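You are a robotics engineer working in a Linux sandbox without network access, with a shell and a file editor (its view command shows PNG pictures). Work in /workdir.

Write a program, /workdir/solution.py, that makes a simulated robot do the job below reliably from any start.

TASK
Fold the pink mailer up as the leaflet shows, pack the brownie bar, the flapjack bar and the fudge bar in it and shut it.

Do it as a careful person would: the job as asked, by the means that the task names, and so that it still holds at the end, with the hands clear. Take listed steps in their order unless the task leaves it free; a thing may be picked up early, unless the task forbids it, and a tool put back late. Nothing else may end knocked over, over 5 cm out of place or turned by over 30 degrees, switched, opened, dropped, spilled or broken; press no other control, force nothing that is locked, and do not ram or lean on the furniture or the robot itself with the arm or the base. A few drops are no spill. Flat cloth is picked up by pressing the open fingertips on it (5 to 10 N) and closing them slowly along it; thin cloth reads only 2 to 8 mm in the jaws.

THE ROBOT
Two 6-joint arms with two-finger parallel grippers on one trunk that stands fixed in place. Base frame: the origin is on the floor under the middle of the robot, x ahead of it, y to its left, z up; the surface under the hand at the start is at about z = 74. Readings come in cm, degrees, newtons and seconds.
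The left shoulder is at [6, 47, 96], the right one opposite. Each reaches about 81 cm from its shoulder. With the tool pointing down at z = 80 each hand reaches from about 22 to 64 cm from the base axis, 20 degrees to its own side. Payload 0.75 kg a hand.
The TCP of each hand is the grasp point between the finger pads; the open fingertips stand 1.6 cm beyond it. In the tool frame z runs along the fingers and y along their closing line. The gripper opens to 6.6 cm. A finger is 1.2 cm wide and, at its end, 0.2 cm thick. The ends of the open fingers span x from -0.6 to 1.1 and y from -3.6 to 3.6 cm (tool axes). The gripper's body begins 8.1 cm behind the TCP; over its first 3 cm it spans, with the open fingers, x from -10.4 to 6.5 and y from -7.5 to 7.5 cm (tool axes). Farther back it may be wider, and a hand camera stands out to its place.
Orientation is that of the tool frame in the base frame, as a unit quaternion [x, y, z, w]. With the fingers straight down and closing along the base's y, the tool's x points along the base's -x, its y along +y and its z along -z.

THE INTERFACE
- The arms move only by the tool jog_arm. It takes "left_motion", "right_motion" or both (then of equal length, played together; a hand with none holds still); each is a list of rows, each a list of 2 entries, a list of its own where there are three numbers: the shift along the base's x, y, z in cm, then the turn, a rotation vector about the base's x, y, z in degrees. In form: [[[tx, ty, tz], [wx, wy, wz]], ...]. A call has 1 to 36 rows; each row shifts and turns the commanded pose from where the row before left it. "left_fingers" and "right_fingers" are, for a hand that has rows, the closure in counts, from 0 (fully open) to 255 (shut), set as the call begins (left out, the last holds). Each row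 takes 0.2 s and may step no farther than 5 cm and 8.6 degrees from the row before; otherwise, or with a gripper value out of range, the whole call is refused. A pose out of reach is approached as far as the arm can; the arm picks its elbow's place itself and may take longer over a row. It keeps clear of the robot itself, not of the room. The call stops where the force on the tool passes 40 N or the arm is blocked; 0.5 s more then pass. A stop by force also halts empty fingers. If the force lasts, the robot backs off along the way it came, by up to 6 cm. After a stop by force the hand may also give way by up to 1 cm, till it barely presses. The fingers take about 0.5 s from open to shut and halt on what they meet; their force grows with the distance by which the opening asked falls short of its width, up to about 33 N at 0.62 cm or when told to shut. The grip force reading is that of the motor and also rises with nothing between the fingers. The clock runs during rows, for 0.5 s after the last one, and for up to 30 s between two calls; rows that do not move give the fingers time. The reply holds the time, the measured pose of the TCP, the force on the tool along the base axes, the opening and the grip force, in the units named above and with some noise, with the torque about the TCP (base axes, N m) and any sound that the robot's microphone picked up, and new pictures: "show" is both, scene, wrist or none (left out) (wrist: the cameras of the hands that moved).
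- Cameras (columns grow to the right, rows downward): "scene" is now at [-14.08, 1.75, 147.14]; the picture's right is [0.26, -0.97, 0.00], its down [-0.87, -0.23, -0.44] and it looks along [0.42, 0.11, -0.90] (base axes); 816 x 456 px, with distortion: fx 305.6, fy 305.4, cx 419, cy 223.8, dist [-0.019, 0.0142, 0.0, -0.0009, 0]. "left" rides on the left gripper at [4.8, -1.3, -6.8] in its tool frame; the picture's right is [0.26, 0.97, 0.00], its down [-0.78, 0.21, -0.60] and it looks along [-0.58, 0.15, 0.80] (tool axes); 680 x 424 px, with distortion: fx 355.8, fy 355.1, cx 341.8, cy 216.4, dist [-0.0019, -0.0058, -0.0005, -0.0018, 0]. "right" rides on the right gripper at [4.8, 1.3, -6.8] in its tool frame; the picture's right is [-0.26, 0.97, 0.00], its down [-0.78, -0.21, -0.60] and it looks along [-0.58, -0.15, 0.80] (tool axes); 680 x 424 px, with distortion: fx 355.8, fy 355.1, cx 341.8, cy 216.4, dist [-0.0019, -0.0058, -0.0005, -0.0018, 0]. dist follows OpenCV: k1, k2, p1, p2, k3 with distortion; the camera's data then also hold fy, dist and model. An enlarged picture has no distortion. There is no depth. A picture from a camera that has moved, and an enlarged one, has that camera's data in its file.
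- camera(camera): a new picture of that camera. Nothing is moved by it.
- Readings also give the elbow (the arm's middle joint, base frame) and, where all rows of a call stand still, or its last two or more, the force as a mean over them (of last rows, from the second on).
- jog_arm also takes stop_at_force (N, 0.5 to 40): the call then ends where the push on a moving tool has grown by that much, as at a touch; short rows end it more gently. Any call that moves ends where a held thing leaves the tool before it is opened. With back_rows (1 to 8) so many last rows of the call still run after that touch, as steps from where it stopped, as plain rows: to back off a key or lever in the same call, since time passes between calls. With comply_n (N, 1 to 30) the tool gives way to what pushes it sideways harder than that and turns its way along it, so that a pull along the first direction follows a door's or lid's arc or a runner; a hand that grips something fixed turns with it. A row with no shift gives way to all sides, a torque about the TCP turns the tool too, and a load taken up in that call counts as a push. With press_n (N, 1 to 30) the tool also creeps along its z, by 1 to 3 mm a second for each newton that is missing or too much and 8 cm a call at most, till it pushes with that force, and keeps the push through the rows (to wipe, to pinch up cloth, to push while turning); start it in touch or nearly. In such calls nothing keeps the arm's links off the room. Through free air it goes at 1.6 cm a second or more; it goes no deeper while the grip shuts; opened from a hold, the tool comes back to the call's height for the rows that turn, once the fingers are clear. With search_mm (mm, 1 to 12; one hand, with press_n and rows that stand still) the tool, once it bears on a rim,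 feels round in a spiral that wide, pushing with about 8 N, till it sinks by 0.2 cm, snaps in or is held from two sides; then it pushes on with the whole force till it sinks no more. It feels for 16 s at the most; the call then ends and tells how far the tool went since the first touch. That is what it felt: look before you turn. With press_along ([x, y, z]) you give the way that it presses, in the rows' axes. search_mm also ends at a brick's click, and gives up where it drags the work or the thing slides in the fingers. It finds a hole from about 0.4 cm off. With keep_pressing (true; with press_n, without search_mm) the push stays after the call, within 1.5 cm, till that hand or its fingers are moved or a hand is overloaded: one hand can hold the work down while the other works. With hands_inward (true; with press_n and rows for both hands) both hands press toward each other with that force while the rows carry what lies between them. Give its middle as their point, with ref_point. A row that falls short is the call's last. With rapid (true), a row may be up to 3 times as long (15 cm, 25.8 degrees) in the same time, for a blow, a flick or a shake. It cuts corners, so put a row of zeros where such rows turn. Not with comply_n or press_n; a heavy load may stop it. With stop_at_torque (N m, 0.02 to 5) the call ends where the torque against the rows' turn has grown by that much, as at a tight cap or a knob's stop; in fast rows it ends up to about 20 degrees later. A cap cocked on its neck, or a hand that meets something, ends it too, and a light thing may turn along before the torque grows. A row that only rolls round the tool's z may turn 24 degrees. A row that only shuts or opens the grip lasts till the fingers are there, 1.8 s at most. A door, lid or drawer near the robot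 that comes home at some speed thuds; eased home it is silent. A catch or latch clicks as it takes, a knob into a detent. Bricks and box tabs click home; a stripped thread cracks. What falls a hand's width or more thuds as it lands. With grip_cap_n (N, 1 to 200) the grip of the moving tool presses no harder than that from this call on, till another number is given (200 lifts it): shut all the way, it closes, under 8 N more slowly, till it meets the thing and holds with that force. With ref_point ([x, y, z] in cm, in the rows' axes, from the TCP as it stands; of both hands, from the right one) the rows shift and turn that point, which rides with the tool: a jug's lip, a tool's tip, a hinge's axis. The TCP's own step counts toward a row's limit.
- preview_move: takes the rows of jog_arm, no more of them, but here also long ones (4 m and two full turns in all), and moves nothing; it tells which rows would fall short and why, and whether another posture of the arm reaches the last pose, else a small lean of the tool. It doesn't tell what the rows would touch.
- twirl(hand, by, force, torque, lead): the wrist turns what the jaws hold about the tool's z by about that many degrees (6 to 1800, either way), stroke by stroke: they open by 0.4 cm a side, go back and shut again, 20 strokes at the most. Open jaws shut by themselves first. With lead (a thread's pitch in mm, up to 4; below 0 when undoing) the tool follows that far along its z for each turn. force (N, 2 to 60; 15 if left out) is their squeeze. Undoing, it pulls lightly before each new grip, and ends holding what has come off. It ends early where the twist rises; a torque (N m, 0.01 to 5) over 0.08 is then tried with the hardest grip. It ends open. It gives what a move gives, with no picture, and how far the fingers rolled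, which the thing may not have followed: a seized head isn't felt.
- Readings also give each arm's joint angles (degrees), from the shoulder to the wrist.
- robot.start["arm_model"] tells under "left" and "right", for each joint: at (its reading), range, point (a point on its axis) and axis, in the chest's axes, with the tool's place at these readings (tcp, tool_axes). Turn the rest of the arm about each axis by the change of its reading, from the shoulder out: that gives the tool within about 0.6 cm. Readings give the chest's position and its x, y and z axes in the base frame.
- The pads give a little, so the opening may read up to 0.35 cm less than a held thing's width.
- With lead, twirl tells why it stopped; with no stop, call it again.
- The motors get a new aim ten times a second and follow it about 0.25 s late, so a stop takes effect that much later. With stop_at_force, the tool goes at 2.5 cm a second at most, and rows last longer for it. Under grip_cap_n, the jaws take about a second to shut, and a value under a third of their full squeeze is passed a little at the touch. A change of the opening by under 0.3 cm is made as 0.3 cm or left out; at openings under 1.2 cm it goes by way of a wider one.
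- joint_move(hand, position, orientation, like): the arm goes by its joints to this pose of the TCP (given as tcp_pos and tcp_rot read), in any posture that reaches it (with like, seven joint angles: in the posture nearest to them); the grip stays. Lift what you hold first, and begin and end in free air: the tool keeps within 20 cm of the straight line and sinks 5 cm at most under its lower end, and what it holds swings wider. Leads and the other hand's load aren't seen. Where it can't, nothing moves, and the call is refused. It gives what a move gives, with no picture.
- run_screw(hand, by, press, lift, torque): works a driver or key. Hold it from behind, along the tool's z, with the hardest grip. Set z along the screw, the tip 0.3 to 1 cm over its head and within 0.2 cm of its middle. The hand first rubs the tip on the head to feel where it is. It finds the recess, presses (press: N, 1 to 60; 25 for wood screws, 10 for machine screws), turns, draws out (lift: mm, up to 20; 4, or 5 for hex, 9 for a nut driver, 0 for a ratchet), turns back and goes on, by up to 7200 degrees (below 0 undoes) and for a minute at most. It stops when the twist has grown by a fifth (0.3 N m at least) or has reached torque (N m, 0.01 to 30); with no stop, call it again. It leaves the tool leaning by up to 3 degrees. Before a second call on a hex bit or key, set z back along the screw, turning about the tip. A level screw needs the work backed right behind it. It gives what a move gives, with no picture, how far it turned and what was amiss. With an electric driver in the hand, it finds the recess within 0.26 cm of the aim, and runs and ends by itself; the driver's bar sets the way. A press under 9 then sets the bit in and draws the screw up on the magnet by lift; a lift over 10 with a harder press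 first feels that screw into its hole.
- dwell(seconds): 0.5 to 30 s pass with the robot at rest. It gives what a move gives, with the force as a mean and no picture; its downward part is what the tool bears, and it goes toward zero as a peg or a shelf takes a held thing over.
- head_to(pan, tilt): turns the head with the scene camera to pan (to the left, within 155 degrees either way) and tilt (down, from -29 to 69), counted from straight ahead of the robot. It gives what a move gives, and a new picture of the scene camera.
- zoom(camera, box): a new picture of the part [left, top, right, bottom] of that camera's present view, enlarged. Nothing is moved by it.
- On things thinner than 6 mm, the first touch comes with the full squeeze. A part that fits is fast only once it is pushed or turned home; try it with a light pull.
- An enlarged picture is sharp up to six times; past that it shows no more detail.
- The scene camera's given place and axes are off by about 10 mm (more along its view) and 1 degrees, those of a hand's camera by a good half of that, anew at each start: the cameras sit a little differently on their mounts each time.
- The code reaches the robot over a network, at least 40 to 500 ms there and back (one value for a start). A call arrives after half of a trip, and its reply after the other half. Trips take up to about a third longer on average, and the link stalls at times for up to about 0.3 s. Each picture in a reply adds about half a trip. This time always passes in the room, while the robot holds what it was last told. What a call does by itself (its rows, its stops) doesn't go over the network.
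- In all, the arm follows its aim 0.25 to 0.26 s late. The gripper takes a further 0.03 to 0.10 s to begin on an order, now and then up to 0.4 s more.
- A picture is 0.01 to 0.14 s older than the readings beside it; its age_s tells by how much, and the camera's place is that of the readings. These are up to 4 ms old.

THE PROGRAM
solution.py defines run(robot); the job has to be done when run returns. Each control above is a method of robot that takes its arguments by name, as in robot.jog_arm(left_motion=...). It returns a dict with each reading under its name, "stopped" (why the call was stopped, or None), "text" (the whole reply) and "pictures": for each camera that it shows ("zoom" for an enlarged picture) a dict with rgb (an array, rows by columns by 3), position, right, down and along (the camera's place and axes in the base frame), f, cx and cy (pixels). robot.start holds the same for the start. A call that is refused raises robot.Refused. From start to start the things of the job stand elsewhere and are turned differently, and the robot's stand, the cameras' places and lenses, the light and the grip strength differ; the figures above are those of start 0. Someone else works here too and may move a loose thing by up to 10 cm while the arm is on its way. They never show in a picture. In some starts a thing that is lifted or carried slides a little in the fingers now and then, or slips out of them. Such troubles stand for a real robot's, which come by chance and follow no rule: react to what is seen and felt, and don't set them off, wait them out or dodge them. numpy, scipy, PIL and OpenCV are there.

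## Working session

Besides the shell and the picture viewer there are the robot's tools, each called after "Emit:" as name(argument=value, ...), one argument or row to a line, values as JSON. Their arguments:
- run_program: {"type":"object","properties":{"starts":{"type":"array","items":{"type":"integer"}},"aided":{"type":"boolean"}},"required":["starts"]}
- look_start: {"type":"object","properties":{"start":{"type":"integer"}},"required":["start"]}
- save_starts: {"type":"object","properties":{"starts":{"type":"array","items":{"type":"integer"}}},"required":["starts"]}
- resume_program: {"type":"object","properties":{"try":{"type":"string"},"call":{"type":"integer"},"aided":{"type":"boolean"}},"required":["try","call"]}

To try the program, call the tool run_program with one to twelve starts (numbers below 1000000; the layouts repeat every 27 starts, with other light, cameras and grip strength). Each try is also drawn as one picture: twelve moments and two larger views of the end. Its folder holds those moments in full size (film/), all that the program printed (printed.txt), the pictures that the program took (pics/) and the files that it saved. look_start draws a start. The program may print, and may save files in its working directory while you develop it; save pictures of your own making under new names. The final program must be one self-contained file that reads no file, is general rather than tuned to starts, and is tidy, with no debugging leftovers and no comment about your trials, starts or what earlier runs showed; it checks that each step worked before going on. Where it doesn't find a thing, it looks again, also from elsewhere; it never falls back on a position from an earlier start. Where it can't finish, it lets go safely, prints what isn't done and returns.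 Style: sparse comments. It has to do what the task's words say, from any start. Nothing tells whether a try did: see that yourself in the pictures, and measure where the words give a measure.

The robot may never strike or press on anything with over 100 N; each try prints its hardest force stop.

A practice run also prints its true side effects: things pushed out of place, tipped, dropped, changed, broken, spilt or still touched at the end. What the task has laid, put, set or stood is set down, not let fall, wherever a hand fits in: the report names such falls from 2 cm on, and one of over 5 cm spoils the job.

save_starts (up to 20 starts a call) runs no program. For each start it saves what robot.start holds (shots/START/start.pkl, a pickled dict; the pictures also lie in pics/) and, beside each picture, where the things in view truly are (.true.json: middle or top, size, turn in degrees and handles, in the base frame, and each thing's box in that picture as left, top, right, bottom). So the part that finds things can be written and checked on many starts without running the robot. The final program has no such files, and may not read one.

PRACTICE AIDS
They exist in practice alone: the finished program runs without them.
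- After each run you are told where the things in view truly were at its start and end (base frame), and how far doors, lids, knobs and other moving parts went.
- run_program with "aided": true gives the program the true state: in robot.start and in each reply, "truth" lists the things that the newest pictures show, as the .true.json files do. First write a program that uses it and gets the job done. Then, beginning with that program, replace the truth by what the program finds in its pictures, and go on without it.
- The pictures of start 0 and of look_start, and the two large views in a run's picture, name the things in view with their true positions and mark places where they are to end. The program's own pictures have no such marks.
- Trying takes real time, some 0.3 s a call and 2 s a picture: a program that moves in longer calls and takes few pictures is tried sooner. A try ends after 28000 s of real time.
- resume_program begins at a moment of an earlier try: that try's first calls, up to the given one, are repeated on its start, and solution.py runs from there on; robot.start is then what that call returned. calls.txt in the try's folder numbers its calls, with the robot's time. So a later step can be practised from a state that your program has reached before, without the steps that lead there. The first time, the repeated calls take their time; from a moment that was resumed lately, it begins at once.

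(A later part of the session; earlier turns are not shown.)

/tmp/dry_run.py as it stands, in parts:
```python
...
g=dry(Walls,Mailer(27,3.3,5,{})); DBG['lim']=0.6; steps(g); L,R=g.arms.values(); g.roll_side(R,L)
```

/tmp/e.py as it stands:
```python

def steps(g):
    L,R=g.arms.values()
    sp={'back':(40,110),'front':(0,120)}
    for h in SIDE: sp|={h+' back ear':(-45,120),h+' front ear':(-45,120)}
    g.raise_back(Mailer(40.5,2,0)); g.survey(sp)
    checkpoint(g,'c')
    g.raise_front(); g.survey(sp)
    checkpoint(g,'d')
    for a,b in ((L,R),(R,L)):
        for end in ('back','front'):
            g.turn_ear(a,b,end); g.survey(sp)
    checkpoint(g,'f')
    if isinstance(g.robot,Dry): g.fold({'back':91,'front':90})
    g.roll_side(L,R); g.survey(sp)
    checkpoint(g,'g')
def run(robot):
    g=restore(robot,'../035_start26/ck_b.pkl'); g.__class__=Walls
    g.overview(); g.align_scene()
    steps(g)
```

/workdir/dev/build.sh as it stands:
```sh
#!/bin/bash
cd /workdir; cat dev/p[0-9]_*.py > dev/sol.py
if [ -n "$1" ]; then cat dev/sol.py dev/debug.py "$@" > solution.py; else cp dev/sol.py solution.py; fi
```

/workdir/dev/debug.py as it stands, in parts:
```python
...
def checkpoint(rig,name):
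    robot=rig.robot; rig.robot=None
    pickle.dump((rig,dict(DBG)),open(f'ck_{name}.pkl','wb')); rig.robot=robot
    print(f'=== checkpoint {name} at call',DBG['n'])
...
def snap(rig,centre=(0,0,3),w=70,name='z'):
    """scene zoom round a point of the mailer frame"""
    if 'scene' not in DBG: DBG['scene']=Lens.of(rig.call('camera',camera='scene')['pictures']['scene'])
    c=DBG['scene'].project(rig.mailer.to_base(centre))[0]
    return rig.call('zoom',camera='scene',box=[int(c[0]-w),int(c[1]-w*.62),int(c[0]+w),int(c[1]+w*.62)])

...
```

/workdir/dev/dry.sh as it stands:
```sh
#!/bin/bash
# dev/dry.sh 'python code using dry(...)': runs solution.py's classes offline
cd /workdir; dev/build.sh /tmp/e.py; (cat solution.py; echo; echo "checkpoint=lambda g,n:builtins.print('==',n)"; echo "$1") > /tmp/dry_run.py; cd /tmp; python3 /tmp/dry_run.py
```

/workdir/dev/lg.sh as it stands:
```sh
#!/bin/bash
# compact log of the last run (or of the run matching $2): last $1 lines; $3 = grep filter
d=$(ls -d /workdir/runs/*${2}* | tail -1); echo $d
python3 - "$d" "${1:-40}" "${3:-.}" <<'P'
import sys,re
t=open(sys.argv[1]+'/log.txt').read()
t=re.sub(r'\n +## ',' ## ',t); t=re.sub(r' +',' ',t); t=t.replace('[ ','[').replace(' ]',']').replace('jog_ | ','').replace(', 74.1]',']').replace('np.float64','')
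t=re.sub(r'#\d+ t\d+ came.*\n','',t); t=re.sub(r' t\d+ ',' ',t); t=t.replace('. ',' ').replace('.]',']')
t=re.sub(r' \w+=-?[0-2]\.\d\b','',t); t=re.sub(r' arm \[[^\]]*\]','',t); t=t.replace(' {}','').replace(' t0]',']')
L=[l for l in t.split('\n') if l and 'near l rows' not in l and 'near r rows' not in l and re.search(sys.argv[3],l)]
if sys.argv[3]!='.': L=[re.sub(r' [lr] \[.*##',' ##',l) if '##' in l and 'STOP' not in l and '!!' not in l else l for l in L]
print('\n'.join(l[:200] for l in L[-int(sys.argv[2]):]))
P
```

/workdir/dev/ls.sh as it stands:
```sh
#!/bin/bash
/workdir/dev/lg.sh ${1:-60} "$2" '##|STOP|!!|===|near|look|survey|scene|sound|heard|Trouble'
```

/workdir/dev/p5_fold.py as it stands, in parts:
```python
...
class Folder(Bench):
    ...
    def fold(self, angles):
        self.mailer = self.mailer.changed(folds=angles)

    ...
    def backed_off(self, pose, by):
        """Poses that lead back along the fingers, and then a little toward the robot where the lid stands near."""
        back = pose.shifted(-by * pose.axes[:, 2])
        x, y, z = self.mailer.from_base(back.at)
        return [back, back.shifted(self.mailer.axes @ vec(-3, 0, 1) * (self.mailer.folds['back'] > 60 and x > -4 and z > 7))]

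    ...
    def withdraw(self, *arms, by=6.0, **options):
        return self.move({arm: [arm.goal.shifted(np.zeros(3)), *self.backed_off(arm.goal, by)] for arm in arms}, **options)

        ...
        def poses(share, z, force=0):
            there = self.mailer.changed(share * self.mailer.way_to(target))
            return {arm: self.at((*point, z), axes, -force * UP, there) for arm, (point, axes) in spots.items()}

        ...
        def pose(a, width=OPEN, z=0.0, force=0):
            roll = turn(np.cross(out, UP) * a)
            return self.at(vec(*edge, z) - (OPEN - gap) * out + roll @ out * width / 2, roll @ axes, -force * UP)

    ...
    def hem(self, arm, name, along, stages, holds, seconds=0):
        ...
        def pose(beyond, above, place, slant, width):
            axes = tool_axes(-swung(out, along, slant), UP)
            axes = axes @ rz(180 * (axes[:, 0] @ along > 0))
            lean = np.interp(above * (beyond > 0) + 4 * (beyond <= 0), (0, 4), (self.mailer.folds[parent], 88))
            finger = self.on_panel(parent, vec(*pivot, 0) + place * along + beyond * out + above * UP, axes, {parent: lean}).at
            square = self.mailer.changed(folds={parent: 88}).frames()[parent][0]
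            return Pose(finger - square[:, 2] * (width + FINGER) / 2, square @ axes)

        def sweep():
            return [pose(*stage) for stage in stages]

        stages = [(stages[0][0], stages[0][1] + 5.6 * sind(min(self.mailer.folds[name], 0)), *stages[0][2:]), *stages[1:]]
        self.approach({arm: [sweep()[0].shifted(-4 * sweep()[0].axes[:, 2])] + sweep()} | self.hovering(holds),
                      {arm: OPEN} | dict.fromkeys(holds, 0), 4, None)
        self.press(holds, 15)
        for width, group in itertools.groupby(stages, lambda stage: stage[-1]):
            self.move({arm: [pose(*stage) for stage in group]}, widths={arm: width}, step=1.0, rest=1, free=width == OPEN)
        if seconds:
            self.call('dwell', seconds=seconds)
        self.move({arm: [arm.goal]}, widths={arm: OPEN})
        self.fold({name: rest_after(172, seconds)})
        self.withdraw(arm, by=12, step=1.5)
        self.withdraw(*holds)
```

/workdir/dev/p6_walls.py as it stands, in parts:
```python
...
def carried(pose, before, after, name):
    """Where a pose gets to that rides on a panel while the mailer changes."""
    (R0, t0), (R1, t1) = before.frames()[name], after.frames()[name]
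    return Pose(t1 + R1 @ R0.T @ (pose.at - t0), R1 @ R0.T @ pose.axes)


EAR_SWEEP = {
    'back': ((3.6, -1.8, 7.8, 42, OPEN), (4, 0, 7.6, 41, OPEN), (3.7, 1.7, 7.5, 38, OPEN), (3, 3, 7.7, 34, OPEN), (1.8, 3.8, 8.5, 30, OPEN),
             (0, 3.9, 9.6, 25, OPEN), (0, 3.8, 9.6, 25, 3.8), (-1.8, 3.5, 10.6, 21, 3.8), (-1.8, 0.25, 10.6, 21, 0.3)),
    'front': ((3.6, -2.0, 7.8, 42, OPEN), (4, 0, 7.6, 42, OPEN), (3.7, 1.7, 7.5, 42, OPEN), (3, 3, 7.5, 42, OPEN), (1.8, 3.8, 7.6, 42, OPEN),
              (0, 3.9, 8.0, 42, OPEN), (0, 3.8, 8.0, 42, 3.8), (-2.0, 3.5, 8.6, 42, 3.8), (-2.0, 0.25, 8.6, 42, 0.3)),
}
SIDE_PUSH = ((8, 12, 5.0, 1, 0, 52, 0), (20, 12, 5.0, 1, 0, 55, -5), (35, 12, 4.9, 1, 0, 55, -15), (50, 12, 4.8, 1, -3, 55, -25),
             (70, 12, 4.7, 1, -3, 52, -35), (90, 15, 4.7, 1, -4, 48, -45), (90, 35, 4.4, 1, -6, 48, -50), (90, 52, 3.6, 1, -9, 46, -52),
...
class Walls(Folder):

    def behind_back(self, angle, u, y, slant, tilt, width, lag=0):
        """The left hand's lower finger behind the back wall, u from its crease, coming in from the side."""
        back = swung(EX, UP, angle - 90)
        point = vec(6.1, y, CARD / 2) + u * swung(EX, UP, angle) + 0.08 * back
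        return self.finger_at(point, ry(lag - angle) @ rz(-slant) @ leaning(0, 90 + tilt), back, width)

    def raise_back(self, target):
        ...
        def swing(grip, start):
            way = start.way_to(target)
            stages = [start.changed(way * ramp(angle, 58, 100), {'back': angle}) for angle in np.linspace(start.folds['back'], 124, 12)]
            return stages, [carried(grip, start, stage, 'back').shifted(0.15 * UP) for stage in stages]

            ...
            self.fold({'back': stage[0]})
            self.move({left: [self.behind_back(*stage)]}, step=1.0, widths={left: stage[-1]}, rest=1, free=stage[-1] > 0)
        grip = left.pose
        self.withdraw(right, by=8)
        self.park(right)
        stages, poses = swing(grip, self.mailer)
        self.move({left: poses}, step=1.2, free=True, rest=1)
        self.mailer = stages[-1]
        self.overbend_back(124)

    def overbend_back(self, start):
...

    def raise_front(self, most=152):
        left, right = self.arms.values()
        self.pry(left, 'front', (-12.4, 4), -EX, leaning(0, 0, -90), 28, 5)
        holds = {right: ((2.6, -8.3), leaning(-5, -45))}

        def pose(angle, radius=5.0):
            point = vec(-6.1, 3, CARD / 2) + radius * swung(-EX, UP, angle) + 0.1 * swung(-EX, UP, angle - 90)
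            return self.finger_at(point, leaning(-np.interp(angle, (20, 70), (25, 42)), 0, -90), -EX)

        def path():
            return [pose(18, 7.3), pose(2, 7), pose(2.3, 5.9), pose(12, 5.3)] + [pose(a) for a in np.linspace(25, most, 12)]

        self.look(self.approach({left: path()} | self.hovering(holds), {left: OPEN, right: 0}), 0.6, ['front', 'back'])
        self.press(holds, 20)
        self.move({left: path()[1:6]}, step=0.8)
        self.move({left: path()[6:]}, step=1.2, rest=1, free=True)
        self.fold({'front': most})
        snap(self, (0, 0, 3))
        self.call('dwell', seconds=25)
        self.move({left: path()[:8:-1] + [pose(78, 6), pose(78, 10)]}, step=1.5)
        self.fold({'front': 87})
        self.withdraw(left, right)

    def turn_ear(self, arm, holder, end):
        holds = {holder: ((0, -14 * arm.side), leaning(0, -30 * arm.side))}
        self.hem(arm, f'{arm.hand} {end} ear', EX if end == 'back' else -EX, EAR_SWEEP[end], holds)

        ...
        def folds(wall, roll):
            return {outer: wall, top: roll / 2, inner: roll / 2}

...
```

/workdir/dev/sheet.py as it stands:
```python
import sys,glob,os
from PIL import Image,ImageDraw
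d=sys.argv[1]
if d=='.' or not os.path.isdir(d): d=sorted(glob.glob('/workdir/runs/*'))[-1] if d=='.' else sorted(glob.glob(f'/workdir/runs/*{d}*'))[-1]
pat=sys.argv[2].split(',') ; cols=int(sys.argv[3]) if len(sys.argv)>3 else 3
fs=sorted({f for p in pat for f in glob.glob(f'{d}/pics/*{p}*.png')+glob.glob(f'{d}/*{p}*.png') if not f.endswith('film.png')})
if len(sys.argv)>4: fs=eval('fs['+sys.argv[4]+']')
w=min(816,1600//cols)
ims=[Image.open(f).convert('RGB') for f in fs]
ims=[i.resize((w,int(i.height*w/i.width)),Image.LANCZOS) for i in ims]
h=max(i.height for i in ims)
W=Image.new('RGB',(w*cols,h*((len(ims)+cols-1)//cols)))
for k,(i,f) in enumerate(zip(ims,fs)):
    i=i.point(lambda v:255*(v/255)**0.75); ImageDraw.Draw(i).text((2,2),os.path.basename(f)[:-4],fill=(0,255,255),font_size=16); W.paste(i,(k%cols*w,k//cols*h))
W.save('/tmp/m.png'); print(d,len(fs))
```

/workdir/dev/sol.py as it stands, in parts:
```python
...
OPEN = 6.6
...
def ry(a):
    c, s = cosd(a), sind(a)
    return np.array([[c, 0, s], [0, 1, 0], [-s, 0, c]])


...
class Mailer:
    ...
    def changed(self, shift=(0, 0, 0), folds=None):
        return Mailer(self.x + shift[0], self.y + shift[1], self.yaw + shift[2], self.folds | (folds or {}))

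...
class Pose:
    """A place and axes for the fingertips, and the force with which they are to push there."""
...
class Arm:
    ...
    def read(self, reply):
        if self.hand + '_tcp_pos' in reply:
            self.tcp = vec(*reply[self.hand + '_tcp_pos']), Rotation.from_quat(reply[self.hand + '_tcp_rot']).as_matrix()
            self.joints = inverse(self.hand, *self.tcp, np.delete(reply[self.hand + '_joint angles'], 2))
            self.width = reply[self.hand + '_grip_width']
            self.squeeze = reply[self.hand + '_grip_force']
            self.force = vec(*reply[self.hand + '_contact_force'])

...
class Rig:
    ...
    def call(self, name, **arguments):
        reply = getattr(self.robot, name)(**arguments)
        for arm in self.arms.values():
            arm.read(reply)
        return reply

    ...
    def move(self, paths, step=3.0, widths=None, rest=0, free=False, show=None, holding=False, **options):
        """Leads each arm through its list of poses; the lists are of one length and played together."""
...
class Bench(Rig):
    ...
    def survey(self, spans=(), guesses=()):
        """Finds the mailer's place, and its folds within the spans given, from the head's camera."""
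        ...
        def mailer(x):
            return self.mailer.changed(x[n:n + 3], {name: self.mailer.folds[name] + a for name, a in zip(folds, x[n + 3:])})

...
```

Emit:
resume_program(
  try="035_start26",
  call=77,
  aided=true,
)

```text
start 26: the program crashed; ended at 558 s after 138 calls; force stops 1, the hardest at 40 N; side effects: bake box front is still touched; picture: runs/045_start26/film.png
truly, at the start (base frame, cm): pink mailer middle [31.5, -3.0, 74.1], turned -87.0 degrees; brownie bar middle [32.6, 32.6, 74.9], turned 144.0 degrees; pink mailer inside top [31.9, -2.9, 74.2], turned -87.0 degrees; flapjack bar middle [30.5, -34.2, 74.8], turned 31.0 degrees; fudge bar middle [51.3, -31.8, 74.8], turned 109.0 degrees; pink mailer left outer wall middle [30.9, 9.8, 74.1], turned to 0.0 degrees (shut 90.0, open 0.0); pink mailer left back ear middle [40.1, 9.5, 74.1], turned to 0.0 degrees (shut 90.0, open 0.0); pink mailer left wall top middle [30.7, 13.2, 74.1], turned to 0.0 degrees (shut 90.0, open 0.0); pink mailer left inner wall middle [30.6, 16.6, 74.1], turned to 0.0 degrees (shut 90.0, open 0.0); pink mailer back wall middle [40.8, -2.5, 74.1], turned to -0.0 degrees (shut 90.0, open 0.0); pink mailer left front ear middle [21.8, 8.6, 74.1], turned to -0.0 degrees (shut 90.0, open 0.0); pink mailer left lid wing middle [49.6, 9.1, 74.1], turned to 0.0 degrees (shut 90.0, open 0.0); pink mailer right inner wall middle [32.5, -22.6, 74.1], turned to 0.0 degrees (shut 90.0, open 0.0); pink mailer right wall top middle [32.3, -19.2, 74.1], turned to 0.0 degrees (shut 90.0, open 0.0); pink mailer front wall middle [22.3, -3.4, 74.1], turned to 0.0 degrees (shut 90.0, open 0.0); pink mailer right outer wall middle [32.2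, -15.7, 74.1], turned to 0.0 degrees (shut 90.0, open 0.0)
truly, at the end (base frame, cm): pink mailer middle [45.1, -0.8, 74.1], turned -84.0 degrees; brownie bar middle [32.6, 32.6, 74.9], turned 144.0 degrees; pink mailer inside top [45.5, -0.7, 74.2], turned -84.0 degrees; flapjack bar middle [30.5, -34.2, 74.8], turned 31.0 degrees; fudge bar middle [51.3, -31.8, 74.8], turned 109.0 degrees; pink mailer right front ear middle [42.1, -10.4, 77.6], turned to 93.0 degrees (shut 90.0, open 0.0); pink mailer front wall middle [38.4, -1.5, 77.2], turned to 79.3 degrees (shut 90.0, open 0.0); pink mailer left inner wall middle [42.9, 18.7, 74.4], turned to 5.1 degrees (shut 90.0, open 0.0); pink mailer right outer wall middle [46.5, -13.5, 74.1], turned to 0.4 degrees (shut 90.0, open 0.0); pink mailer left wall top middle [43.2, 15.3, 74.1], turned to -0.2 degrees (shut 90.0, open 0.0); pink mailer right wall top middle [46.9, -16.9, 74.1], turned to 0.2 degrees (shut 90.0, open 0.0); pink mailer left outer wall middle [43.6, 11.9, 74.1], turned to 0.0 degrees (shut 90.0, open 0.0); pink mailer right back ear middle [53.1, -10.3, 78.0], turned to 67.6 degrees (shut 90.0, open 0.0); pink mailer left front ear middle [40.1, 8.0, 77.6], turned to 91.0 degrees (shut 90.0, open 0.0); pink mailer right inner wall middle [47.3, -20.3, 74.2], turned to 0.3 degrees (shut 90.0, open 0.0); pink mailer back wall middle [53.6, 0.2, 76.1], turned to 38.2 degrees (shut 90.0, open 0.0)
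truly, parts that move: pink mailer left outer wall turns from 90 (shut) to 0 (open) degrees: 0 at the start, -0.7 to 2.1 on the way, 0 at the end; pink mailer left back ear turns from 90 (shut) to 0 (open) degrees: 0 at the start, -1 to 29.4 on the way, 14.2 at the end; pink mailer left wall top turns from 90 (shut) to 0 (open) degrees: 0 at the start, -2 to 3.4 on the way, -0.2 at the end; pink mailer left inner wall turns from 90 (shut) to 0 (open) degrees: 0 at the start, 0 to 23.2 on the way, 5.1 at the end; pink mailer back wall turns from 90 (shut) to 0 (open) degrees: -0 at the start, -0 to 122.6 on the way, 38.2 at the end; pink mailer left front ear turns from 90 (shut) to 0 (open) degrees: -0 at the start, -9.2 to 172 on the way, 91 at the end; pink mailer left lid wing turns from 90 (shut) to 0 (open) degrees: 0 at the start, 0 to 32.1 on the way, 12.9 at the end; pink mailer right inner wall turns from 90 (shut) to 0 (open) degrees: 0 at the start, 0 to 0.3 on the way, 0.3 at the end
Traceback (most recent call last):
  File "solution.py", line 1335, in run
    steps(g)
    ~~~~~^^^
  File "solution.py", line 1330, in steps
    g.roll_side(L,R); g.survey(sp)
    ~~~~~~~~~~~^^^^^
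  File "solution.py", line 1122, in roll_side
    self.press(holds, 20)
    ~~~~~~~~~~^^^^^^^^^^^
  File "solution.py", line 900, in press
    self.move({arm: [self.at((*point, 0.6), axes), self.at((*point, 0.1), axes), self.at((*point, 0.1), axes, -force * UP)]
    ~~~~~~~~~^^^^^^^^^^^^^^^^^^^^^^^^^^^^^^^^^^^^^^^^^^^^^^^^^^^^^^^^^^^^^^^^^^^^^^^^^^^^^^^^^^^^^^^^^^^^^^^^^^^^^^^^^^^^^^
  File "solution.py", line 1273, in _dbg_move
    r=_move(self,paths,*a,**k)
  File "solution.py", line 693, in move
    raise Trouble(reply['stopped'] or 'a hand fell short of its goal')
sol_dbg.Trouble: stopped in row 6 (right hand): the force on the tool passed its limit at 40 N (the readings are from after the stop); the commanded pose is now the measured one
```

```bash
cd /workdir; dev/ls.sh 60 | grep -v "^ look"; python3 dev/sheet.py . zoom 4
```

```text
/workdir/runs/045_start26
#79 head ## [[27.7, 3.2] 5] 
#80 zoom ## [[27.7, 3.2] 5] 
 scene [-2.51 -0.16 -0.04 -0.1 -0.28 0.09] [160 0]
#82 ## [[27.7, 3.2] 5] 
#83 ## [[27.7, 3.2] 5] 
#88 ## [[27.9, 2.9] 5] lw=11
#93 ## [[27.9, 2.9] 5] lw=11
#107 zoom ## [[38.3, 0.0] 19] B=83 lw=13
#113 zoom ## [[40.3, -2.4] 11] lw=13
 survey [39.48 -1.33 10.33] off [-0.82 1.07 -0.67] (71, 122) B:64 F:0 lbe:-40 lfe:46 rbe:1 rfe:3
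#114 zoom ## [[40.3, -2.4] 11] lw=13
 survey [39.68 -2.33 10.46] off [-0.62 0.07 -0.54] (171, 19) B:51 F:0 lbe:-2 lfe:-1 rbe:2 rfe:0
=== checkpoint c at call 114
#117 ## [[40.3, -2.4] 11] B=51
#118 ## [[40.3, -2.4] 11] B=51
#123 ## [[40.2, -2.4] 11] F=9.0 B=51
#126 ## [[40.2, -2.4] 11] F=9.0 B=51
#130 zoom ## [[40.3, -2.4] 10] F=141 B=50 lfe=-5.3 rfe=-5.3
#136 zoom ## [[40.4, -2.7] 10] F=85
 survey [39.72 -2.65 9.82] off [-0.68 0.05 -0.18] (205, 20) B:51 F:84 lbe:-1 lfe:-1 rbe:3 rfe:0
=== checkpoint d at call 136
#144 l [6.87 8.1 4.4] e[0.64 0.55 -0.17] F[-1 1 2] w0.26/0 STOP stopped in row 3 (left hand): the held thing left the tool; the commanded pose is now the 
#151 zoom ## [[40.4, -2.9] 10] F=85
 survey [39.79 -2.8 10.23] off [-0.61 0.1 0.23] (205, 19) B:52 F:84 lbe:14 lfe:-1 rbe:1 rfe:-1
 near l jump go<approach<hem B52 fing/plate=-0.6 rail/plate=0.9
#165 zoom ## [[40.7, -3.1] 9] F=81
 survey [40.06 -2.98 8.71] off [-0.64 0.12 -0.29] (197, 18) B:52 F:80 lbe:14 lfe:92 rbe:1 rfe:-1
#180 zoom ## [[40.8, -3.1] 9] lbe=14 lw=13
 survey [40.19 -2.99 9.13] off [-0.61 0.11 0.13] (184, 32) B:40 F:80 lbe:-10 lfe:92 rbe:70 rfe:-1
#193 zoom ## [[41.1, -3.3] 10] F=80 rfe=93 lbe=14 rbe=68 lw=13
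 survey [40.47 -3.25 9.36] off [-0.63 0.05 -0.64] (178, 31) B:41 F:80 lbe:16 lfe:93 rbe:69 rfe:95
=== checkpoint f at call 193
#196 ## [[41.1, -3.3] 10] F=80 B=32 lfe=91 rfe=93 lbe=14 rbe=68 lw=13
#197 ## [[41.1, -3.3] 10] F=80 B=32 lfe=91 rfe=93 lbe=14 rbe=68 lw=13
#202 ## [[41.1, -3.4] 10] F=80 B=32 lfe=91 rfe=93 lbe=14 rbe=68 li=3.9 lw=13
#203 ## [[41.1, -3.4] 10] F=80 B=32 lfe=91 rfe=93 lbe=14 rbe=68 li=3.9 lw=13
#208 ## [[41.5, -3.3, 75.5] 10 t13] F=80 B=33 lfe=91 rfe=93 lbe=14 rbe=68 li=5.1 lw=13
#214 ## [[44.5, -1.0] 6] F=83 B=38 lfe=91 rfe=93 rbe=68 li=5.1
#215 r [-0.22 -3.68 3.43] e[0.98 1.32 3.33] F[-1 -1 0] w0.09/31 STOP stopped in row 6 (right hand): the force on the tool passed its limit at 40 N (the reading
/workdir/runs/045_start26 10
```

```bash
cd /workdir; grep -E "^#(9[3-9]|10[0-9]) |look" runs/045_start26/log.txt | head -22 | sed 's/  */ /g' | cut -c1-170; python3 dev/sheet.py . zoom 3 0:3
```

```text
 look [-0.11 0.5 -1.16] arm [ 0. -0. 0.05] [33. 0.] {'left wing': np.float64(-4.0)} [27.13 3.79 3.96]
 look [ 0.02 0.09 -0.2 ] arm [-0. -0. 0.06] [33. 0.] {} [27.15 3.88 3.76]
 look [ 0.41 -0.72 0.9 ] arm [-0. 0. 0.06] [33. 0.] {'left wing': np.float64(8.9)} [27.56 3.16 4.66]
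#93 t208 jog_ | l [18.46 14.68 4.98] e[-0.14 0.12 -0.29] F[-8. 4. 4.] w6.56/0 | r [-0.13 -2.81 2.51] e[-0.13 0.19 0.01] F[-4. -7. 6.] w0.00/25
 look [-0.2 -0.08 0.31] arm [ 0. 0. -0.] [54. 2.] {'left wing': np.float64(10.9)} [27.36 3.09 4.97]
#94 t211 jog_ | r [-0.15 -2.76 0.03] e[-0.15 0.24 -0.07] F[-2. -2. 13.] w0.00/24
#95 t216 jog_ | l [14.07 7.95 4.28] e[-0.09 0.23 -0.47] F[ 9. -4. -9.] w6.58/0
#96 t218 jog_ | l [10.12 8.05 5.63] e[0.91 0.38 0.07] F[-3. 5. 4.] w6.60/1
#97 t220 jog_ | l [8.67 8.52 4.81] e[0.1 0.15 0.03] F[-6. 3. 5.] w4.44/0
#98 t221 jog_ | l [8.83 8.79 4.29] e[ 0.06 -0.08 -0.01] F[-5. 3. 5.] w2.26/1
#99 t222 jog_ | l [8.78 9.27 4.11] e[-0.15 -0.03 -0.12] F[10. -5. -9.] w0.95/1
#100 t224 jog_ | l [8.68 9.41 4.06] e[-0.42 -0.19 -0.14] F[10. -6. -3.] w0.10/31
#101 t227 jog_ | r [-0.29 -7.98 6.04] e[-0.29 -0.39 -0.61] F[ 7. 8. -5.] w0.00/24
#103 t234 jog_ | l [16.64 6.61 4.26] e[-0.39 -0.26 0.25] F[ 3. -2. 5.] w0.10/31
#104 t236 jog_ | l [2.15 8.89 3.71] e[ 0.01 0.09 -0.09] F[ 3. -1. 4.] w2.41/0
#105 t238 jog_ | l [0.54 8.8 2.45] e[ 0.03 -0. 0.25] F[ 3. -1. 3.] w2.43/1
#106 t238 came
#107 t238 zoom
#108 t270 dwel
#109 t272 jog_ | l [1.91 8.92 3.43] e[-0.23 0.12 -0.37] F[-4. 1. -6.] w2.43/1
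 look [ 0.16 -0.43 0.04] arm [-0. 0. -0.09] [46. 0.] {'front': np.float64(0.9)} [39.83 -2.76 10.5 ]
 look [ 0.01 -0.05 0.03] arm [-0. 0. -0.03] [24. 0.] {} [39.84 -2.82 10.53]
/workdir/runs/045_start26 3
```

View /tmp/m.png

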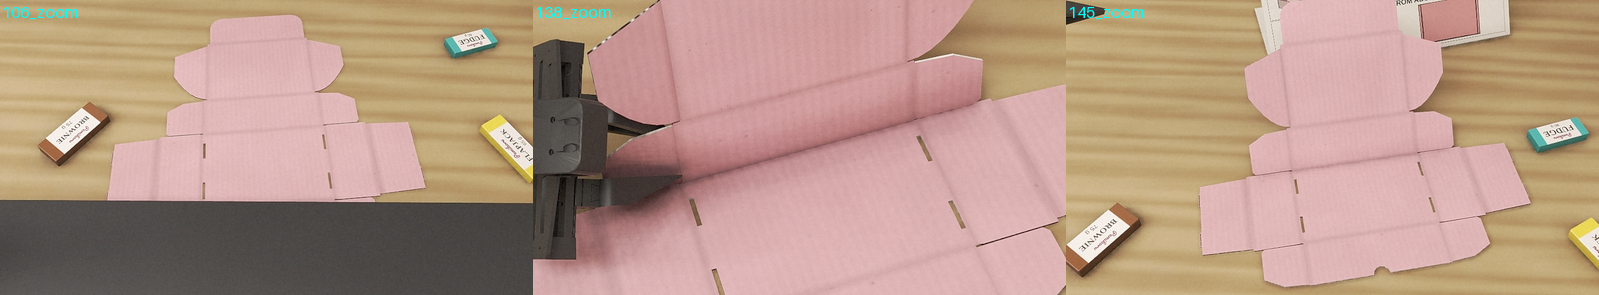

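```bash
cd /workdir
python3 - <<'E'
p='dev/p6_walls.py'; s=open(p).read()
old=s[s.index("EAR_SWEEP = {"):s.index("SIDE_PUSH = ")]
new='''EAR_SWEEP = {
    'back': ((3.6, -1.8, 7.8, 42, 4.6), (4, 0, 7.6, 41, 4.6), (3.7, 1.7, 7.5, 38, 4.6), (3, 3, 7.7, 34, 4.6), (1.8, 3.8, 8.5, 30, 4.6),
             (0, 3.9, 9.6, 25, 4.6), (0, 3.8, 9.6, 25, 3.8), (-1.8, 3.5, 10.6, 21, 3.8), (-1.8, 0.25, 10.6, 21, 0.3)),
    'front': ((3.6, -2.0, 7.8, 42, 4.6), (4, 0, 7.6, 42, 4.6), (3.7, 1.7, 7.5, 42, 4.6), (3, 3, 7.5, 42, 4.6), (1.8, 3.8, 7.6, 42, 4.6),
              (0, 3.9, 8.0, 42, 4.6), (0, 3.8, 8.0, 42, 3.8), (-2.0, 3.5, 8.6, 42, 3.8), (-2.0, 0.25, 8.6, 42, 0.3)),
}
'''
s=s.replace(old,new)
s=s.replace("def behind_back(self, angle, u, y, slant, tilt, width, lag=0):","def behind_back(self, angle, u, y, slant, tilt, width):").replace("ry(lag - angle)","ry(-angle)")
s=s.replace("np.linspace(start.folds['back'], 124, 12)]","np.linspace(start.folds['back'], 141, 14)]")
old=s[s.index("        self.overbend_back(124)"):s.index("    def raise_front")]
new='''
        def riding(angle):
            return carried(poses[-1], stages[-1], stages[-1].changed(folds={'back': angle}), 'back')

        # The hand's body would meet the table, so the last bit is a push by the upper finger alone.
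        beyond = Pose(riding(155).at, riding(135).axes)
        self.move({left: [beyond]}, widths={left: 1.2}, step=0.7, rest=1, free=True)
        snap(self, (3, 0, 3))
        self.call('dwell', seconds=30)
        self.move({left: [Pose(riding(146).at, riding(139).axes)]}, step=0.7)
        self.move({left: [riding(140)]}, widths={left: 0}, rest=1)
        self.move({left: [riding(a) for a in np.linspace(133, 82, 8)]}, step=1.2, free=True)
        self.fold({'back': 88})
        self.move({left: [left.goal]}, widths={left: 3})
        self.withdraw(left, by=9)

'''
s=s.replace(old,new).replace("def raise_front(self, most=152)","def raise_front(self, most=164)").replace("self.fold({'front': most})","self.fold({'front': 152})").replace("self.fold({'front': 87})","self.fold({'front': 94, 'left front ear': -30, 'right front ear': -30})")
s=s.replace("path()[:8:-1] + [pose(78, 6), pose(78, 10)]","path()[:9:-1] + [pose(86, 6), pose(86, 10)]")
open(p,'w').write(s)
p='dev/p5_fold.py'; s=open(p).read()
s=s.replace("stages[0][1] + 5.6 * sind","stages[0][1] + 4.6 * sind").replace("{arm: OPEN} | dict.fromkeys(holds, 0), 4, None)","{arm: stages[0][-1]} | dict.fromkeys(holds, 0), 4, None)").replace("free=width == OPEN","free=width == stages[0][-1]")
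open(p,'w').write(s)
s=open('/tmp/e.py').read()
s=s.replace("    checkpoint(g,'c')\n","    checkpoint(g,'c')\n    if isinstance(g.robot,Dry): g.fold({'back':92,'left back ear':-25,'right back ear':-25})\n    if g.mailer.folds['back']<75: return\n")
s=s.replace("            g.turn_ear(a,b,end); g.survey(sp)\n","            g.turn_ear(a,b,end); g.survey(sp)\n            if g.mailer.folds[f'{a.hand} {end} ear']<75: return\n")
open('/tmp/e.py','w').write(s)
E
dev/dry.sh "g=dry(Walls,Mailer(27,3.3,5,{})); DBG['lim']=0.6; steps(g)" | grep -v '^$' | sed -n '4,$p'; dev/build.sh /tmp/e.py
```

```text
   near l rows raise_back B54 rail/l.wing=0.0 rail/l.back ear=0.1 rail/table=0.2 body/l.wing=0.3
   near l rows raise_back B141 rail/table=-0.0
   near l rows raise_back B141 rail/table=0.0
   near l rows raise_back B141 rail/table=0.4
== c
   near l rows pry<raise_front B92 body/tuck=0.1
   near l rows pry<raise_front B92 body/tuck=0.1
   near r jump go<approach<raise_front B92 fing/r.wing=0.3
   near l rows raise_front B92 rail/plate=0.5
   near r jump park<<lambda> B92 fing/r.wing=0.1
== d
   near l rows hem<turn_ear B92 d405/l.wing=0.5
   near l rows hem<turn_ear B92 d405/l.wing=0.5
   near l rows withdraw<hem<turn_ear B92 d405/l.wing=0.5
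== f
   near l rows pry<roll_side B91 cam/l.wing=0.4
   near l rows pry<roll_side B91 cam/l.wing=0.3
   near l rows roll_side B91 rail/other=0.2
   near r rows withdraw<roll_side B91 cam/other=0.2
== g
```

```bash
cd /workdir; sed -i "s/and x > -4 and z > 7/and x > -4 and z > 4/" dev/p5_fold.py; sed -i 's/leaning(0, 0, -90), 28, 5)/leaning(0, 0, -90), 26, 5)/' dev/p6_walls.py; dev/dry.sh "g=dry(Walls,Mailer(27,3.3,5,{})); DBG['lim']=0.6; steps(g)" | grep -v '^$' | sed -n '8,$p'; dev/build.sh /tmp/e.py
```

```text
== c
   near l rows raise_front B92 rail/plate=0.5
== d
   near l rows hem<turn_ear B92 d405/l.wing=0.5
   near l rows hem<turn_ear B92 d405/l.wing=0.5
   near l rows withdraw<hem<turn_ear B92 d405/l.wing=0.5
== f
   near l rows pry<roll_side B91 cam/l.wing=0.4
   near l rows pry<roll_side B91 cam/l.wing=0.3
   near l rows roll_side B91 rail/other=0.2
   near r rows withdraw<roll_side B91 cam/other=0.2
== g
```

Emit:
resume_program(
  try="035_start26",
  call=77,
  aided=true,
)

```text
start 26: the program crashed; ended at 499 s after 115 calls; force stops 0; side effects: none; picture: runs/046_start26/film.png
truly, at the start (base frame, cm): pink mailer middle [31.5, -3.0, 74.1], turned -87.0 degrees; brownie bar middle [32.6, 32.6, 74.9], turned 144.0 degrees; pink mailer inside top [31.9, -2.9, 74.2], turned -87.0 degrees; flapjack bar middle [30.5, -34.2, 74.8], turned 31.0 degrees; fudge bar middle [51.3, -31.8, 74.8], turned 109.0 degrees; pink mailer left outer wall middle [30.9, 9.8, 74.1], turned to 0.0 degrees (shut 90.0, open 0.0); pink mailer left back ear middle [40.1, 9.5, 74.1], turned to 0.0 degrees (shut 90.0, open 0.0); pink mailer left wall top middle [30.7, 13.2, 74.1], turned to 0.0 degrees (shut 90.0, open 0.0); pink mailer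 left inner wall middle [30.6, 16.6, 74.1], turned to 0.0 degrees (shut 90.0, open 0.0); pink mailer back wall middle [40.8, -2.5, 74.1], turned to -0.0 degrees (shut 90.0, open 0.0); pink mailer left front ear middle [21.8, 8.6, 74.1], turned to -0.0 degrees (shut 90.0, open 0.0); pink mailer left lid wing middle [49.6, 9.1, 74.1], turned to 0.0 degrees (shut 90.0, open 0.0); pink mailer right inner wall middle [32.5, -22.6, 74.1], turned to 0.0 degrees (shut 90.0, open 0.0); pink mailer right wall top middle [32.3, -19.2, 74.1], turned to 0.0 degrees (shut 90.0, open 0.0); pink mailer front wall middle [22.3, -3.4, 74.1], turned to 0.0 degrees (shut 90.0, open 0.0); pink mailer right outer wall middle [32.2, -15.7, 74.1], turned to 0.0 degrees (shut 90.0, open 0.0)
truly, at the end (base frame, cm): pink mailer middle [39.6, 0.4, 74.1], turned -96.0 degrees; brownie bar middle [32.6, 32.6, 74.9], turned 144.0 degrees; pink mailer inside top [40.0, 0.4, 74.2], turned -96.0 degrees; flapjack bar middle [30.5, -34.2, 74.8], turned 31.0 degrees; fudge bar middle [51.3, -31.8, 74.8], turned 109.0 degrees; pink mailer left lid wing middle [48.9, 10.7, 86.5], turned to 12.2 degrees (shut 90.0, open 0.0); pink mailer tuck flap middle [50.1, -0.6, 94.9], turned to 0.1 degrees (shut 90.0, open 0.0); pink mailer lid middle [48.3, -0.4, 86.2], turned to 1.0 degrees (shut 90.0, open 0.0); pink mailer left front ear middle [36.8, 10.0, 77.4], turned to 93.1 degrees (shut 90.0, open 0.0); pink mailer left inner wall middle [41.5, 20.0, 74.2], turned to 1.1 degrees (shut 90.0, open 0.0); pink mailer left back ear middle [44.6, 9.3, 77.7], turned to 90.8 degrees (shut 90.0, open 0.0); pink mailer left wall top middle [41.2, 16.6, 74.1], turned to 1.1 degrees (shut 90.0, open 0.0); pink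 mailer left outer wall middle [40.9, 13.2, 74.1], turned to -0.0 degrees (shut 90.0, open 0.0)
truly, parts that move: pink mailer left outer wall turns from 90 (shut) to 0 (open) degrees: 0 at the start, -1 to 0.3 on the way, -0 at the end; pink mailer left back ear turns from 90 (shut) to 0 (open) degrees: 0 at the start, -2.2 to 172 on the way, 90.8 at the end; pink mailer left wall top turns from 90 (shut) to 0 (open) degrees: 0 at the start, 0 to 1.2 on the way, 1.1 at the end; pink mailer left inner wall turns from 90 (shut) to 0 (open) degrees: 0 at the start, 0 to 1.1 on the way, 1.1 at the end; pink mailer back wall turns from 90 (shut) to 0 (open) degrees: -0 at the start, -0 to 139.9 on the way, 77.3 at the end; pink mailer left front ear turns from 90 (shut) to 0 (open) degrees: -0 at the start, -57.7 to 172 on the way, 93.1 at the end; pink mailer left lid wing turns from 90 (shut) to 0 (open) degrees: 0 at the start, 0 to 38.2 on the way, 12.2 at the end; pink mailer right inner wall turns from 90 (shut) to 0 (open) degrees: 0 at the start, 0 to 0.1 on the way, 0 at the end
Traceback (most recent call last):
  File "solution.py", line 1335, in run
    steps(g)
    ~~~~~^^^
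  File "solution.py", line 1326, in steps
    g.turn_ear(a,b,end); g.survey(sp)
    ~~~~~~~~~~^^^^^^^^^
  File "solution.py", line 1096, in turn_ear
    self.hem(arm, f'{arm.hand} {end} ear', EX if end == 'back' else -EX, EAR_SWEEP[end], holds)
    ~~~~~~~~^^^^^^^^^^^^^^^^^^^^^^^^^^^^^^^^^^^^^^^^^^^^^^^^^^^^^^^^^^^^^^^^^^^^^^^^^^^^^^^^^^^
  File "solution.py", line 981, in hem
    self.approach({arm: [sweep()[0].shifted(-4 * sweep()[0].axes[:, 2])] + sweep()} | self.hovering(holds),
    ~~~~~~~~~~~~~^^^^^^^^^^^^^^^^^^^^^^^^^^^^^^^^^^^^^^^^^^^^^^^^^^^^^^^^^^^^^^^^^^^^^^^^^^^^^^^^^^^^^^^^^^
  File "solution.py", line 889, in approach
    self.go(arm, leads[arm] + path[1:])
    ~~~~~~~^^^^^^^^^^^^^^^^^^^^^^^^^^^^
  File "solution.py", line 669, in go
    self.jump(arm, joints)
    ~~~~~~~~~^^^^^^^^^^^^^
  File "solution.py", line 1261, in _dbg_jump
    _jump(self,arm,joints)
    ~~~~~^^^^^^^^^^^^^^^^^
  File "solution.py", line 655, in jump
    self.call('joint_move', hand=arm.hand, position=p.tolist(), orientation=Rotation.from_matrix(R).as_quat().tolist(),
    ~~~~~~~~~^^^^^^^^^^^^^^^^^^^^^^^^^^^^^^^^^^^^^^^^^^^^^^^^^^^^^^^^^^^^^^^^^^^^^^^^^^^^^^^^^^^^^^^^^^^^^^^^^^^^^^^^^^
  File "solution.py", line 1170, in _dbg_call
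    r=_call(self,name,**k); DBG['n']+=1; DBG['time']=r.get('time',DBG['time'])
  File "solution.py", line 647, in call
    reply = getattr(self.robot, name)(**arguments)
Refused: it found no way there; nothing moved
```

```bash
cd /workdir; dev/ls.sh 70 | grep -v "^ look"; python3 dev/sheet.py . zoom 4
```

```text
/workdir/runs/046_start26
#79 head ## [[27.7, 3.2] 5] 
#80 zoom ## [[27.7, 3.2] 5] 
 scene [-2.51 -0.14 -0.04 -0.11 -0.27 0.09] [160 0]
#82 ## [[27.7, 3.2] 5] 
#83 ## [[27.7, 3.2] 5] 
#88 ## [[27.9, 2.8] 5] lw=5.4
#89 ## [[27.9, 2.8] 5] lw=5.4
#94 ## [[28.1, 2.6] 5] lw=15
#99 ## [[28.1, 2.6] 5] lw=15
#112 zoom ## [[40.4, 1.9] -2] B=140 lw=12
#120 zoom ## [[40.1, 1.8] -2] lw=12
 survey [39.48 1.84 -2.64] off [-0.62 0.04 -0.64] (180, 5) B:78 F:1 lbe:0 lfe:0 rbe:-2 rfe:1
=== checkpoint c at call 120
#123 ## [[40.1, 1.8] -2] B=77 lw=12
#124 ## [[40.1, 1.8] -2] B=77 lw=12
#129 ## [[40.2, 1.6] -2] F=5.1 B=77 lw=12
#130 ## [[40.2, 1.6] -2] F=5.1 B=77 lw=12
#135 ## [[40.1, 1.6] -2] F=8.0 B=77 lw=12
#138 ## [[40.1, 1.6] -2] F=8.0 B=77
#142 zoom ## [[40.4, 1.8] -3] F=151 B=76 lfe=-28 rfe=-28
#148 zoom ## [[39.8, 0.2] -3] 
 survey [39.18 0.24 -3.54] off [-0.62 0.04 -0.54] (208, 3) B:74 F:94 lbe:0 lfe:-33 rbe:-3 rfe:-33
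=== checkpoint d at call 148
#162 zoom ## [[39.6, 0.2] -3] lfe=-32 rfe=-32 lw=12
 survey [39 0.28 -3.07] off [-0.6 0.08 -0.07] (218, 1) B:78 F:94 lbe:92 lfe:-32 rbe:-2 rfe:-33
#175 zoom ## [[40.1, 0.4] -4] lfe=93 rfe=-32 lbe=91 lw=12
 survey [39.46 0.51 -4.42] off [-0.64 0.11 -0.42] (212, 6) B:77 F:83 lbe:92 lfe:96 rbe:-2 rfe:-33
#190 zoom ## [[39.6, 0.4] -6] lfe=93 lbe=91 lw=12
 survey [39.04 0.54 -5.81] off [-0.56 0.14 0.19] (225, 5) B:79 F:82 lbe:92 lfe:95 rbe:91 rfe:-33
 near r jump go<approach<hem B79 fing/plate=-1.0 rail/plate=0.5
/workdir/runs/046_start26 8
```

```bash
cd /workdir
grep -E "^#(10[5-9]|11[0-7]) " runs/046_start26/log.txt | sed 's/  */ /g' | cut -c1-170; python3 dev/sheet.py . zoom 2 1:2; ls runs/046_start26/pics | grep zoom | head -4
```

```text
#105 t242 jog_ | l [8.75 9.33 4.05] e[-0.18 0.03 -0.18] F[10. -6. -8.] w0.95/1
#106 t243 jog_ | l [8.72 9.44 3.99] e[-0.38 -0.16 -0.22] F[10. -5. -5.] w0.10/31
#107 t246 jog_ | r [-0.1 -7.65 6.04] e[-0.1 -0.06 -0.61] F[ 5. 8. -8.] w0.00/24
#109 t254 jog_ | l [15.68 7.15 3.24] e[-0.29 -0.23 0.2 ] F[ 3. -1. 6.] w0.12/31
#110 t256 jog_ | l [2.12 9.26 2.43] e[ 0.39 -0.18 0.39] F[-3. 1. 4.] w1.31/3
#111 t256 came
#112 t256 zoom
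#113 t287 dwel
#114 t288 jog_ | l [2.01 9.58 2.54] e[-0.08 0.14 -0.16] F[ 4. -1. 3.] w1.22/0
#115 t290 jog_ | l [2.15 9.53 2.9 ] e[-0.23 0.09 -0.21] F[ 3. -0. -7.] w0.09/31
#116 t294 jog_ | l [6.28 9.39 4.47] e[-0.42 -0.06 -0.36] F[-12. 4. 4.] w0.09/32
#117 t295 jog_ | l [6.56 9.49 4.63] e[-0.15 0.04 -0.2 ] F[-6. 4. 2.] w2.99/0
/workdir/runs/046_start26 1
107_zoom.json
107_zoom.png
145_zoom.json
145_zoom.png
```

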